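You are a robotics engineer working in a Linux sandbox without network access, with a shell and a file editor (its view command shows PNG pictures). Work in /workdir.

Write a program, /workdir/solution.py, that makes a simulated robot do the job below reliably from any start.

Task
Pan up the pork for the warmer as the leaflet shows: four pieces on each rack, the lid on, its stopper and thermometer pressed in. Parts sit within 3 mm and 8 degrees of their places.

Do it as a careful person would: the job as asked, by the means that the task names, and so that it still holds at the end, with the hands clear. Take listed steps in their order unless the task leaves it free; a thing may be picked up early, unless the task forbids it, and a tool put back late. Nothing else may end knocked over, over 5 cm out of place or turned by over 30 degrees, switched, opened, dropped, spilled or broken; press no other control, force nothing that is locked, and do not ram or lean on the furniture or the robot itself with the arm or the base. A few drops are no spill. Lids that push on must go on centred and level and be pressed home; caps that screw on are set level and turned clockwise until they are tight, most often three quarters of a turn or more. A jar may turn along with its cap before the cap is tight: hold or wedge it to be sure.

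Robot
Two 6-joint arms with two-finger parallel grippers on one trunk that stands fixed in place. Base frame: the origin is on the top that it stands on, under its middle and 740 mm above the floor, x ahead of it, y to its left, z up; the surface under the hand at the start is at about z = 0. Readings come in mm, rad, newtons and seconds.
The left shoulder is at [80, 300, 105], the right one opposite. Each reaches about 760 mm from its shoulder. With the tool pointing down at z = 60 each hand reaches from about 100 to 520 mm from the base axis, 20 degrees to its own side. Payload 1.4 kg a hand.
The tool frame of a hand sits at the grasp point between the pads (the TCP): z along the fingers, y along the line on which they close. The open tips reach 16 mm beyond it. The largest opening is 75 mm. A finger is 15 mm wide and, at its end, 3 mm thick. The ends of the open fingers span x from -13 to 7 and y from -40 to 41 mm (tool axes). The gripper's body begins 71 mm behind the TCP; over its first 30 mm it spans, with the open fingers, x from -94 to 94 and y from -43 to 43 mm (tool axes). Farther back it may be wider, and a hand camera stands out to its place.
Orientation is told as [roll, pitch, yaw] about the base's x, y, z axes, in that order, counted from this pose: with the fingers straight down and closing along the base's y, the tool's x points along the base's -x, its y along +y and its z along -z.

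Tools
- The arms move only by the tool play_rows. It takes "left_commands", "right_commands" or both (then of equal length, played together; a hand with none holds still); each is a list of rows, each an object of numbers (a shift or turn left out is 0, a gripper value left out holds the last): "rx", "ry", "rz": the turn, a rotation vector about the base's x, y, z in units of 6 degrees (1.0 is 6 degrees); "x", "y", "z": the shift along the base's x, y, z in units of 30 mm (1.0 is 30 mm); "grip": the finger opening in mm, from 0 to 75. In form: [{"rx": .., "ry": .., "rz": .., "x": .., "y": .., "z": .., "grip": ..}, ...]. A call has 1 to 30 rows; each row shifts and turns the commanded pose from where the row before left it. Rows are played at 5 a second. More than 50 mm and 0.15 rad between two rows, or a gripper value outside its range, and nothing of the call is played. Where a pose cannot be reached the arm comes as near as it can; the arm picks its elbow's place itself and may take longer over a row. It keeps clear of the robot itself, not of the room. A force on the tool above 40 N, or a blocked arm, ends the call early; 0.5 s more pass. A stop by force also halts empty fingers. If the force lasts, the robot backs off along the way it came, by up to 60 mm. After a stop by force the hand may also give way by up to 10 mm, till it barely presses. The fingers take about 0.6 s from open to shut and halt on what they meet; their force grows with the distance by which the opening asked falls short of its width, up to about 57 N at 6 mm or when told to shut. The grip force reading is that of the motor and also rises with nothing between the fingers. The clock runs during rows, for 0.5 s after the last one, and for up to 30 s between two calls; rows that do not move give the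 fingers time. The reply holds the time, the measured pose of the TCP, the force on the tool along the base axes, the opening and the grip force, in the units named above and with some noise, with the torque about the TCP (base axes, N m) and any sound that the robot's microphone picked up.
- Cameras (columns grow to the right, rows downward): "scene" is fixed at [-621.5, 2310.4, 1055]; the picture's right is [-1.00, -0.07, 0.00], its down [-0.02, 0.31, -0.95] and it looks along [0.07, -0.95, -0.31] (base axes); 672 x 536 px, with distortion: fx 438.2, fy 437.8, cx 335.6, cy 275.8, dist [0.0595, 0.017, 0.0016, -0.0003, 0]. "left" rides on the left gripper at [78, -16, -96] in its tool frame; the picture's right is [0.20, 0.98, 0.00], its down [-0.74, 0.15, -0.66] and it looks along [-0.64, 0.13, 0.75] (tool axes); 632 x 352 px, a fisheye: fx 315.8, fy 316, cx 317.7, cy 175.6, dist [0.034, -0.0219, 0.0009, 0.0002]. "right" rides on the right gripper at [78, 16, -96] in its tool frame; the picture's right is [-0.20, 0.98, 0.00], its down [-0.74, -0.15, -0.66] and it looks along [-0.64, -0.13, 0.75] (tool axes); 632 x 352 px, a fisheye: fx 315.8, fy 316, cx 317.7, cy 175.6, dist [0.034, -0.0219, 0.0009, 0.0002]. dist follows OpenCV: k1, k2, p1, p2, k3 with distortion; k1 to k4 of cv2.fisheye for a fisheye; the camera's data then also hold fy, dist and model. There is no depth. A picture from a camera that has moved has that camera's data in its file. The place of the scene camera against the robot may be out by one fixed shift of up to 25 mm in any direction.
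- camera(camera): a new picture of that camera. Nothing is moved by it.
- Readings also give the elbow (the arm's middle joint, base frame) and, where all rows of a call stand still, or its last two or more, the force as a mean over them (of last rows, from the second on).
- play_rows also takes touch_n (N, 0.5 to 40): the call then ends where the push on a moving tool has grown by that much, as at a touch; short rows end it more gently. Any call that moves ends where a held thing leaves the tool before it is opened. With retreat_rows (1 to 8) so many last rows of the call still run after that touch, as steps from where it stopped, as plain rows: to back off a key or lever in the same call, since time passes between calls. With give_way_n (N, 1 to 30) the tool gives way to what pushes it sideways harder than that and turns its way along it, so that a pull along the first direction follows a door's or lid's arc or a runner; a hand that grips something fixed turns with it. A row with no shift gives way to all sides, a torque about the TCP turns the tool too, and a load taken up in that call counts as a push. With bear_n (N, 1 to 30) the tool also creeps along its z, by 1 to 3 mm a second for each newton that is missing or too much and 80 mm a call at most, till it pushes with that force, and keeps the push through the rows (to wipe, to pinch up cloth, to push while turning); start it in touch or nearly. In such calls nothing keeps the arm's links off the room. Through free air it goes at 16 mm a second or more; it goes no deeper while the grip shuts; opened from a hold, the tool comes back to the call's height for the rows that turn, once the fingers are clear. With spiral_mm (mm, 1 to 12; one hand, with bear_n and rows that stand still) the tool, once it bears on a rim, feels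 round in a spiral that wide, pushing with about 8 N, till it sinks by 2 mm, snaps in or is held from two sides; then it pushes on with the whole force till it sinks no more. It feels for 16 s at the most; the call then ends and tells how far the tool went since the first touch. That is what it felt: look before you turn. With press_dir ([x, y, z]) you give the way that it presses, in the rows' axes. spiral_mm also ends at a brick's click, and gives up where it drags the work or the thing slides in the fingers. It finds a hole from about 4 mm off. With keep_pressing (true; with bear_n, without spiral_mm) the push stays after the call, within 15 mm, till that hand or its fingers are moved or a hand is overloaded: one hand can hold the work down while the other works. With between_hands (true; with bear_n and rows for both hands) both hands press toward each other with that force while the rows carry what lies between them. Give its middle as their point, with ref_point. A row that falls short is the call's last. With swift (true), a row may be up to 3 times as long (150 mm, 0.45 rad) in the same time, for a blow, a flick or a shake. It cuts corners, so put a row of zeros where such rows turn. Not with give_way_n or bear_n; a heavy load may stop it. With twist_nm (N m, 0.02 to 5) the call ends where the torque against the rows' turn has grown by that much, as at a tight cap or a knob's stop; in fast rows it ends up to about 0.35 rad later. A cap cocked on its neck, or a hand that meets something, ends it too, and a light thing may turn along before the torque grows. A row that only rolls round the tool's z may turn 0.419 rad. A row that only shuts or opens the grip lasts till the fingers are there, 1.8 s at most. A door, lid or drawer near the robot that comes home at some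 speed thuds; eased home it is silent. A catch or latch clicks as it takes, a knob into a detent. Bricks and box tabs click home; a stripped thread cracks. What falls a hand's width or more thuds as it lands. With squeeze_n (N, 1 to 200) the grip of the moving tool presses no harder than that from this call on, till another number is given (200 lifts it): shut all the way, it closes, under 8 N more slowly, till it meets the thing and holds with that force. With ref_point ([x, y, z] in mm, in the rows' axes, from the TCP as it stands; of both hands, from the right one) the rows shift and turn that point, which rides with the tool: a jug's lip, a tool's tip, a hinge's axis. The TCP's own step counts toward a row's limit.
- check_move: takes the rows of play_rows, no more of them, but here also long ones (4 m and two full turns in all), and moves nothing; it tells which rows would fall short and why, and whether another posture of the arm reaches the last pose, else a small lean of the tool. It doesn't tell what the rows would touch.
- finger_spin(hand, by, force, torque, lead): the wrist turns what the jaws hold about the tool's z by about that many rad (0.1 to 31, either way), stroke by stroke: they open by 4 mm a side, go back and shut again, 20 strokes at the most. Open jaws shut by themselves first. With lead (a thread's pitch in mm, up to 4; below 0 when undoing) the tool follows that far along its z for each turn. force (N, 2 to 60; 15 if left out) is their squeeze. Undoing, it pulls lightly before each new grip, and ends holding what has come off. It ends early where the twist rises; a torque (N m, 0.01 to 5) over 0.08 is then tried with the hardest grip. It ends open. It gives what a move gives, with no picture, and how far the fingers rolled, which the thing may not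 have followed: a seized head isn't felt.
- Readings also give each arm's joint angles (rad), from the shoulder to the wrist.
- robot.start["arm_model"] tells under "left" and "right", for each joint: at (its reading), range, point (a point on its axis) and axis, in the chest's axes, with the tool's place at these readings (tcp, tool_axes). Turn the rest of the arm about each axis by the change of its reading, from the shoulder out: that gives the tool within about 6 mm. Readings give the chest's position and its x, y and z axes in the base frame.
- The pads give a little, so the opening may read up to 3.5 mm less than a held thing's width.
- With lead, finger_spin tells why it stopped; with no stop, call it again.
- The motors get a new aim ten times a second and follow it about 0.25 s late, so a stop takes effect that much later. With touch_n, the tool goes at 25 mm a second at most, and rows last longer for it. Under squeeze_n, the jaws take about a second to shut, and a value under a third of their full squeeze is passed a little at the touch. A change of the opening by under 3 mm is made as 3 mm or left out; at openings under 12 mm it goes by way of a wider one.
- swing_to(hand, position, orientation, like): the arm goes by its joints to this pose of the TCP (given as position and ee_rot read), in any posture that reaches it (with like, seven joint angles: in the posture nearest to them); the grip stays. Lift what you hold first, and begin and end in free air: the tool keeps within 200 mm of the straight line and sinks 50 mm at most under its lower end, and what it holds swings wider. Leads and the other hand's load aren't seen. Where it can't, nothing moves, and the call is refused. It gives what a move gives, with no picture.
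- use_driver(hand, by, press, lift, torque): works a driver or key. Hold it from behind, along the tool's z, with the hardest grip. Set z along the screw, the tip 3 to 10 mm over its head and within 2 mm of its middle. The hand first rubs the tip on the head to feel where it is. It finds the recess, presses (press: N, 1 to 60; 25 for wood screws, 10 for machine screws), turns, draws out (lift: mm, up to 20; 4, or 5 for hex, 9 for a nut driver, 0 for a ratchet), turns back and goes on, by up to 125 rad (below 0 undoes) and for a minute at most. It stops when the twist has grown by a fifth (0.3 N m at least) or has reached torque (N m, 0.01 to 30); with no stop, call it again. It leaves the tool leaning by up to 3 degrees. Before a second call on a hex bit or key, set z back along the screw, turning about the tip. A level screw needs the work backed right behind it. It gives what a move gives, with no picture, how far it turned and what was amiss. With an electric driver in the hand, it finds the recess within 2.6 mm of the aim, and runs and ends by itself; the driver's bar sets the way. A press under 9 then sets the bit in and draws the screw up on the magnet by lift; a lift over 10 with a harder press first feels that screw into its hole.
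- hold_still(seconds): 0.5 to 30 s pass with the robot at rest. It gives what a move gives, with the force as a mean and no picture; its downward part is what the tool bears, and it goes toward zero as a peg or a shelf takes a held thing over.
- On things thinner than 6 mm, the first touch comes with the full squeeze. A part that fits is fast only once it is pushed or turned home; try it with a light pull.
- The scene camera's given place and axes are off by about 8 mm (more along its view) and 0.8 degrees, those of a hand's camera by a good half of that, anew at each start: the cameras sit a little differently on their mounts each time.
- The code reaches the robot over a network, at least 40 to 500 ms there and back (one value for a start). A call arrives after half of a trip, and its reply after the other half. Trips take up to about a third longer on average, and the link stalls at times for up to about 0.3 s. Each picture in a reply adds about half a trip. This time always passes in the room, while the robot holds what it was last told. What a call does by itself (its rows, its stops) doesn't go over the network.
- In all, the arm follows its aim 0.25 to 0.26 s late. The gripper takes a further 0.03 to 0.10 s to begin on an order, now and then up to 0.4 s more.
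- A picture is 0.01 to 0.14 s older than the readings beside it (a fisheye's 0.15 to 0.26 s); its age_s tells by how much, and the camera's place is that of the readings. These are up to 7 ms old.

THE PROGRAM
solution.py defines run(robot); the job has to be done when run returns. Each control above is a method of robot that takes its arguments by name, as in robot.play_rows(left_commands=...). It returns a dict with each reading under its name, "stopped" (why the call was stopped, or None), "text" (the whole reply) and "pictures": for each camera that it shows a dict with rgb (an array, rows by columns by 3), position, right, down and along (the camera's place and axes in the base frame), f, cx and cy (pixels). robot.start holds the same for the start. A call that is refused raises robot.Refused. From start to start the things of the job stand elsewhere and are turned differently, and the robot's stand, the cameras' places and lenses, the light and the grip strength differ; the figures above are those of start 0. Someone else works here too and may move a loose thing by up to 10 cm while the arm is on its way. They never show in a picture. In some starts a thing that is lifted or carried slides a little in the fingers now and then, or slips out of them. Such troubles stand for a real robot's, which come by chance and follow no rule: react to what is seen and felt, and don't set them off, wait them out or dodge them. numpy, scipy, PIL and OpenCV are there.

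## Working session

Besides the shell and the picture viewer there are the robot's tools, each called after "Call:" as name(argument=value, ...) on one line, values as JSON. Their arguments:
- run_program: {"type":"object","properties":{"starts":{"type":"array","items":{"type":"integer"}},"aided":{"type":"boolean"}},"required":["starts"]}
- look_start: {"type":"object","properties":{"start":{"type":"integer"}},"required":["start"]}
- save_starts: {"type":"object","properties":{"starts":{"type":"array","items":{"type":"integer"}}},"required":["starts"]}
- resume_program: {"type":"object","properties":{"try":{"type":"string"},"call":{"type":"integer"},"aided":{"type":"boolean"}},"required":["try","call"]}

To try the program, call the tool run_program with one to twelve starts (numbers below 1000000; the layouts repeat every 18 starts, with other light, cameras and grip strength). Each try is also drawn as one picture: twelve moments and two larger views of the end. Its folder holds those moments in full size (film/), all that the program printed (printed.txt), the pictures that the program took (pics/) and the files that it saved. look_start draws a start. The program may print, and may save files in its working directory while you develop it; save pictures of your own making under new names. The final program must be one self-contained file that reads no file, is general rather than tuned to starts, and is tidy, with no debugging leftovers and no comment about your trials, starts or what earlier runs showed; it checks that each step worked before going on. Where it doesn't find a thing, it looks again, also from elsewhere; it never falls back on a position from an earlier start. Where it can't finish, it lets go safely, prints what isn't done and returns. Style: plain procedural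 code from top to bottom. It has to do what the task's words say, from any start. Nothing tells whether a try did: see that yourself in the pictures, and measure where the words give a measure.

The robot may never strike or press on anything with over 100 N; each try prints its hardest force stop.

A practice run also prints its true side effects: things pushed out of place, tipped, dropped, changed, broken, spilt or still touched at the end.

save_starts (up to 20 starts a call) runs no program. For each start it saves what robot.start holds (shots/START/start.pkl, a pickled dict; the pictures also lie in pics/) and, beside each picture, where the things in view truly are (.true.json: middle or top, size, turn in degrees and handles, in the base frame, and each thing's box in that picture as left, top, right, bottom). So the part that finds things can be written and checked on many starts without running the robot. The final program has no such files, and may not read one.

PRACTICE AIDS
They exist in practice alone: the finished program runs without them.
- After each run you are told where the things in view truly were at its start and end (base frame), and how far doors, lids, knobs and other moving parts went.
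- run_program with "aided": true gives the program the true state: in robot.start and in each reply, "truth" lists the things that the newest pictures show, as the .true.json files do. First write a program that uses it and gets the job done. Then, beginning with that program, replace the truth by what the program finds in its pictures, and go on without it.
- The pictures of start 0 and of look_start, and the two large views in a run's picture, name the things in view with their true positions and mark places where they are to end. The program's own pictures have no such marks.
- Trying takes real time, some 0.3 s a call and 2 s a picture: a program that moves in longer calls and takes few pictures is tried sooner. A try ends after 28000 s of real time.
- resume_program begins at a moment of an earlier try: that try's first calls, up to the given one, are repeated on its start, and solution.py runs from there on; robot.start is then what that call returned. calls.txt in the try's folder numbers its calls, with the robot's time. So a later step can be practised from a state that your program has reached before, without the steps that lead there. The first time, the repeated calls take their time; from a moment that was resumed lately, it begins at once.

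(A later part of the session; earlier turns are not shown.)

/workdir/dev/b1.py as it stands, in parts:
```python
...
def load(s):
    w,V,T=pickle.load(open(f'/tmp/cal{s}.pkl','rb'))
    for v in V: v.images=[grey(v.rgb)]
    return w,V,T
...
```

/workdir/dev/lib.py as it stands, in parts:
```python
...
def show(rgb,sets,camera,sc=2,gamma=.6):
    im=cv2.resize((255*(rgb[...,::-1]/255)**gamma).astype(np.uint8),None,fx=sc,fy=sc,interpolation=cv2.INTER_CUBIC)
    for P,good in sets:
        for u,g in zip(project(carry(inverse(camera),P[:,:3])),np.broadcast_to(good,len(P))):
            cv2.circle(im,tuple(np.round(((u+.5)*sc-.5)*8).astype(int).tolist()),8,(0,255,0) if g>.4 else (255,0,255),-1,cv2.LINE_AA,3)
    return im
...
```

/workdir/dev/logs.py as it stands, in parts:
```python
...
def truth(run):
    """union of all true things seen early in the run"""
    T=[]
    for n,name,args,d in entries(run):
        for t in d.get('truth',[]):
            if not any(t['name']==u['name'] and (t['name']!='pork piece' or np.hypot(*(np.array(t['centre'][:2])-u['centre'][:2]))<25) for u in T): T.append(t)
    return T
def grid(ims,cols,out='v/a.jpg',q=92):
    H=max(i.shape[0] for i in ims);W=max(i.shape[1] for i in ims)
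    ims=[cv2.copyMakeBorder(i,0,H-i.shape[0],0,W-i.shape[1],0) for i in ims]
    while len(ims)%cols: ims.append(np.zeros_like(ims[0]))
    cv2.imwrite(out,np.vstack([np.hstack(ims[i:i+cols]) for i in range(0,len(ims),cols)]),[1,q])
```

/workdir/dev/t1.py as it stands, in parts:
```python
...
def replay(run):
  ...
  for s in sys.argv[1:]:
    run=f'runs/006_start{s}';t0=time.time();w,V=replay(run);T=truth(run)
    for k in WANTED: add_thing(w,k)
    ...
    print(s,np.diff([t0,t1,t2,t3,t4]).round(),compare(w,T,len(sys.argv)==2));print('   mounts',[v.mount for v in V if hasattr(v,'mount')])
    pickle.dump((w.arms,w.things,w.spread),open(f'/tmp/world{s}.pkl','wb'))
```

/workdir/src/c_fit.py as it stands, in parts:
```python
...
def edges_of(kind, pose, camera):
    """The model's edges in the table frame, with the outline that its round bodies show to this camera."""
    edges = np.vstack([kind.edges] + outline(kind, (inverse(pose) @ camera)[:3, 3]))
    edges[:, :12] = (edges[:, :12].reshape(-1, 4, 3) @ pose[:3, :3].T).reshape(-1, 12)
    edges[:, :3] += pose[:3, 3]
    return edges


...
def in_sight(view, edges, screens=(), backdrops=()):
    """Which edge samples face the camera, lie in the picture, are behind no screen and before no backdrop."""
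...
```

View /workdir/v/leaflet2.jpg

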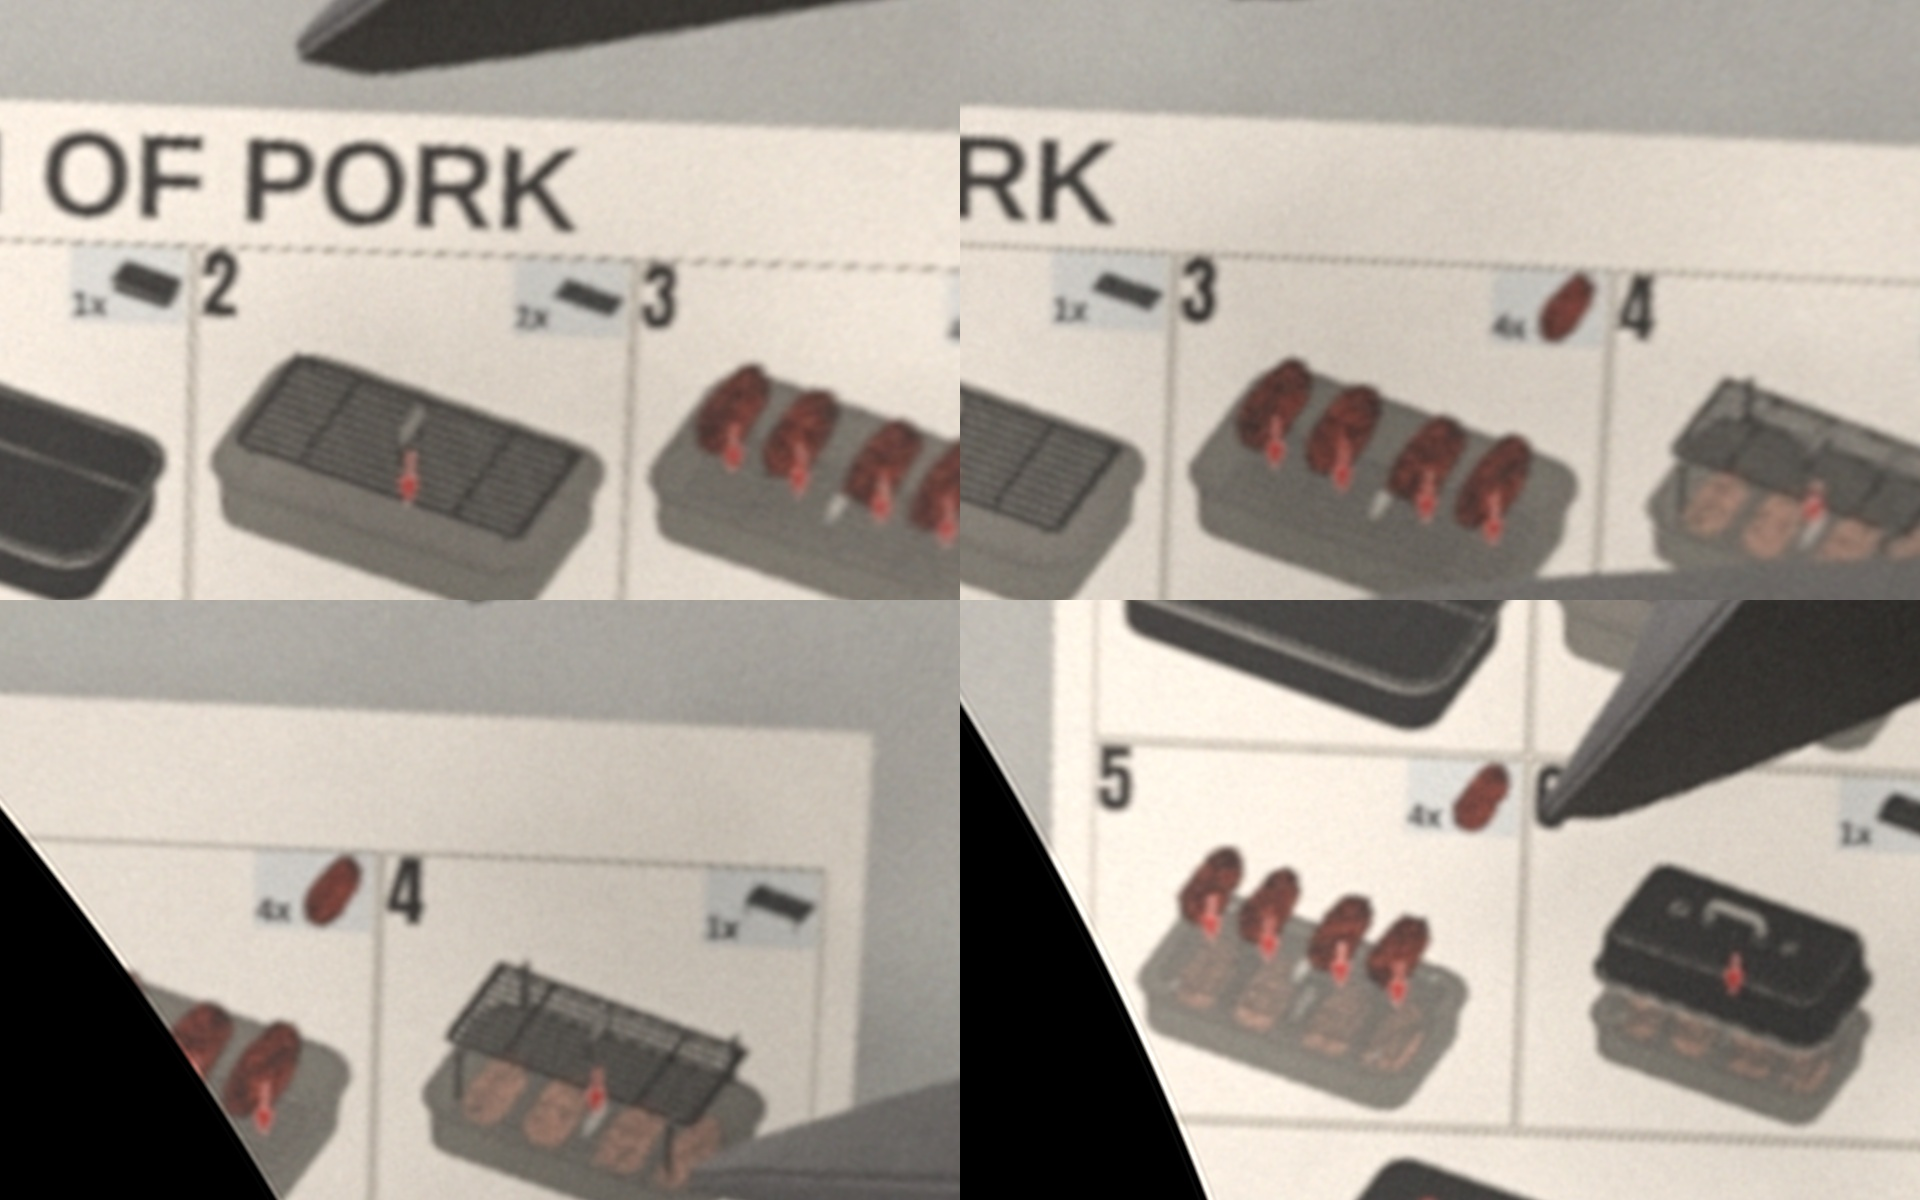

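View /workdir/v/lay0.png

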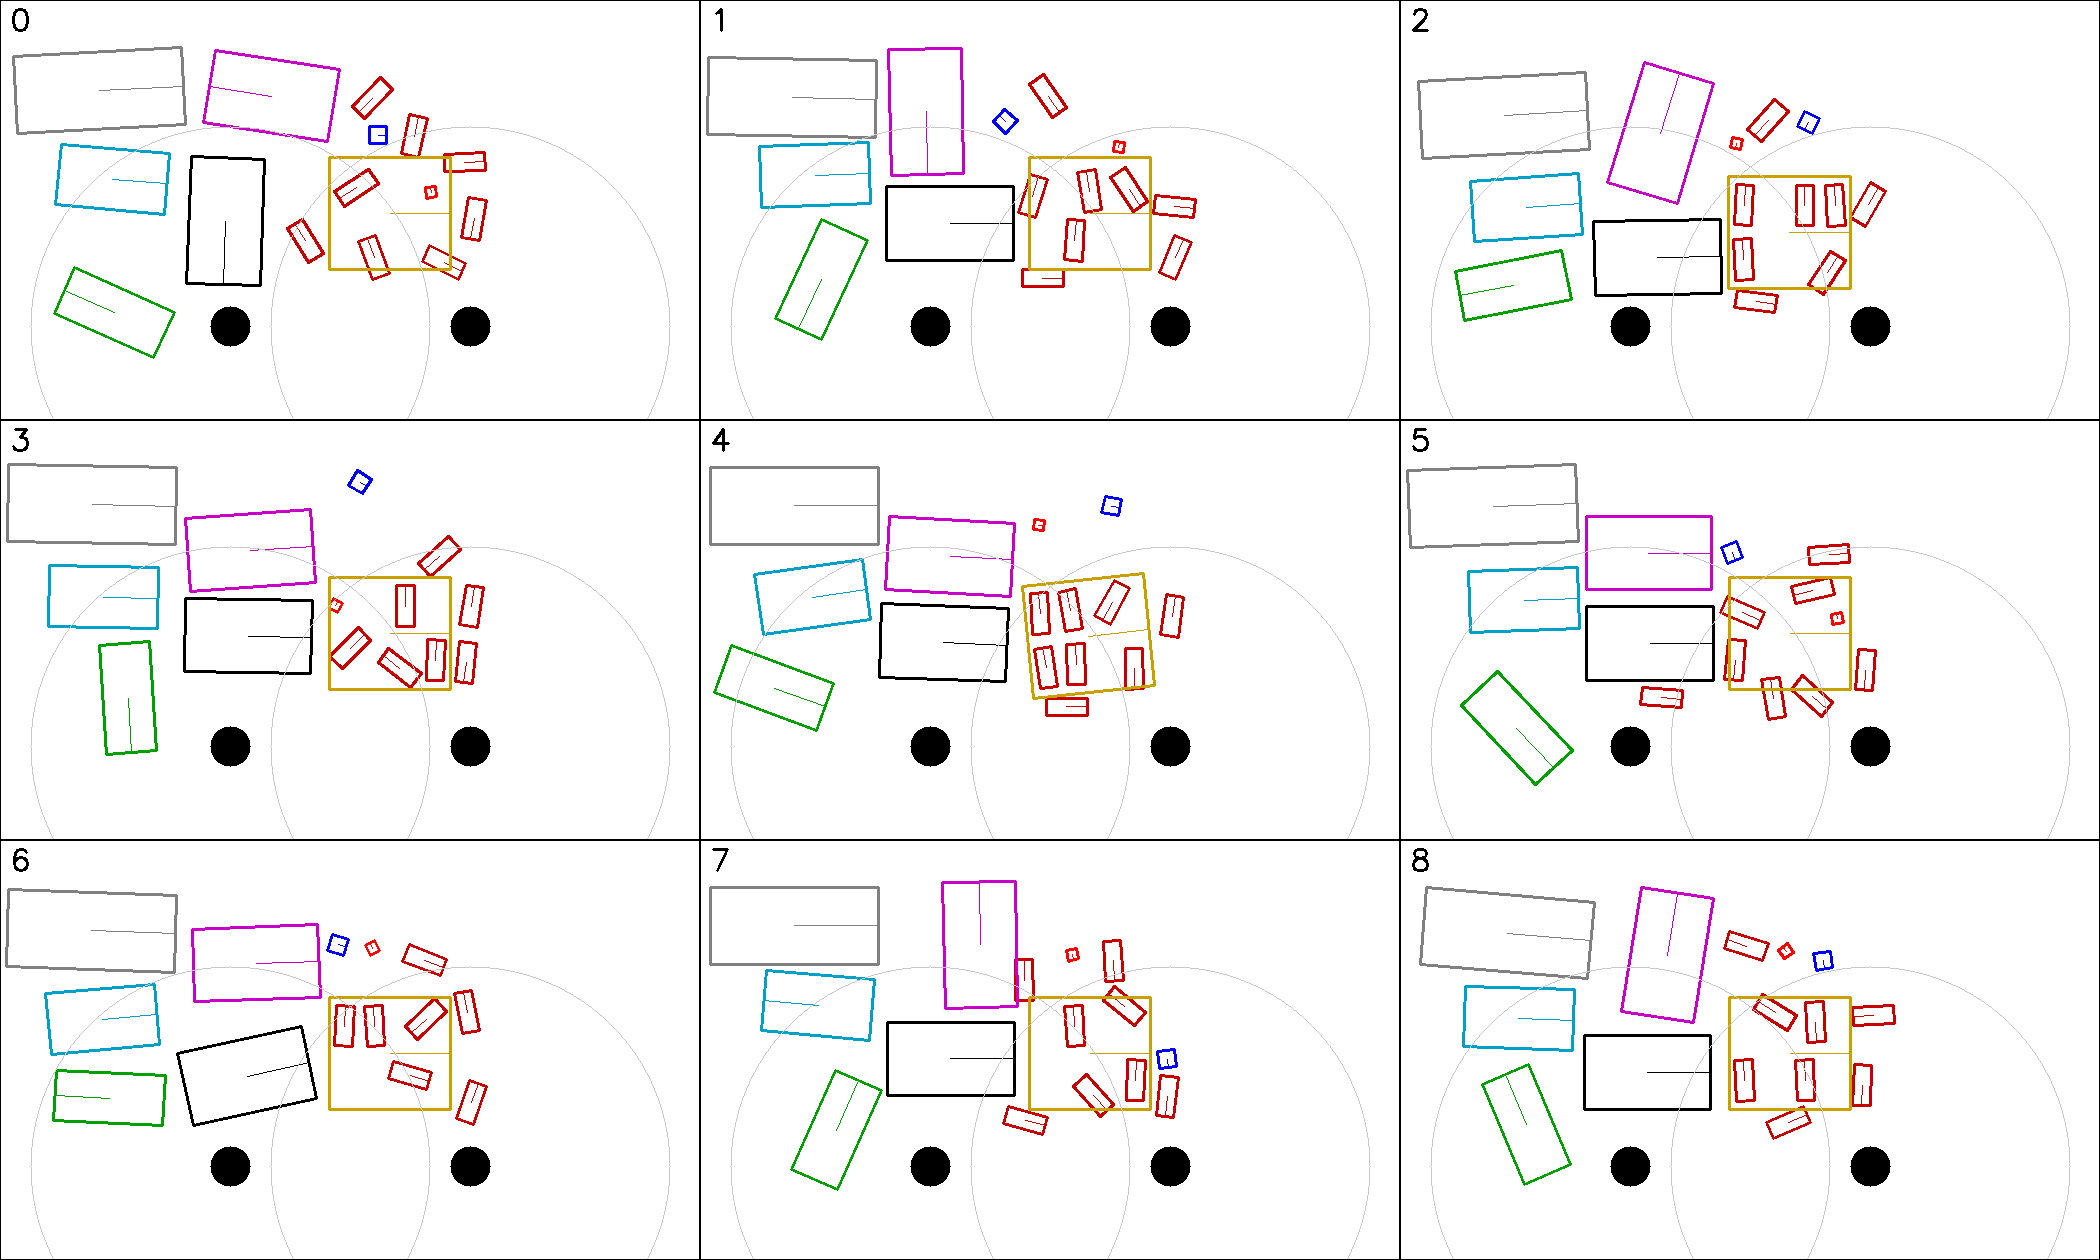

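```bash
cd /workdir; cat > dev/t2.py <<'E'
from t1 import *
s=sys.argv[1]
run=f'runs/006_start{s}';w,V=replay(run);T=truth(run)
arms,things,w.spread=pickle.load(open(f'/tmp/world{s}.pkl','rb'))
for h in arms: vars(w.arms[h]).update(vars(arms[h]))
K={k.name:k for k in WANTED}
for t in things: t.kind=K[t.kind.name]
w.things=things
ims=[]
for v in V:
    aim(w,v);sets=[]
    for t in things:
        if t.pose is not None and t.kind.name in SMALL+('holder',):
            e=edges_of(t.kind,t.pose,v.camera);sets.append((e[in_sight(v,e)],1))
    ims.append(show(v.rgb,sets,v.camera,1))
print([(t['name'],t['centre']) for t in T if 'pork' in t['name']])
print([t.pose[:3,3] for t in things if t.pose is not None and t.kind is PORK])
grid([ims[int(i)] for i in sys.argv[2:]] or ims,3)
E
python3 dev/t2.py 3 0 1 2 3 4 5 6 7 8 9 15 16 17 18 19
```

```text
[('pork piece', [304.0, -1.0, 38.0]), ('pork piece', [255.0, -124.0, 38.0]), ('pork piece', [268.0, -290.0, 20.0]), ('pork piece', [274.0, -214.0, 38.0]), ('pork piece', [409.0, -304.0, 20.0]), ('pork piece', [410.0, -138.0, 38.0]), ('pork piece', [534.0, -223.0, 20.0]), ('pork piece', [184.0, 94.0, 20.0])]
[array([ 412.95, -299.74,   -0.56]), array([306.49,   4.17,  18.92]), array([ 274.01, -286.75,    4.23]), array([ 535.78, -218.77,    0.43]), array([ 412.72, -133.75,   18.08]), array([188.53,  95.08,   1.23])]
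```

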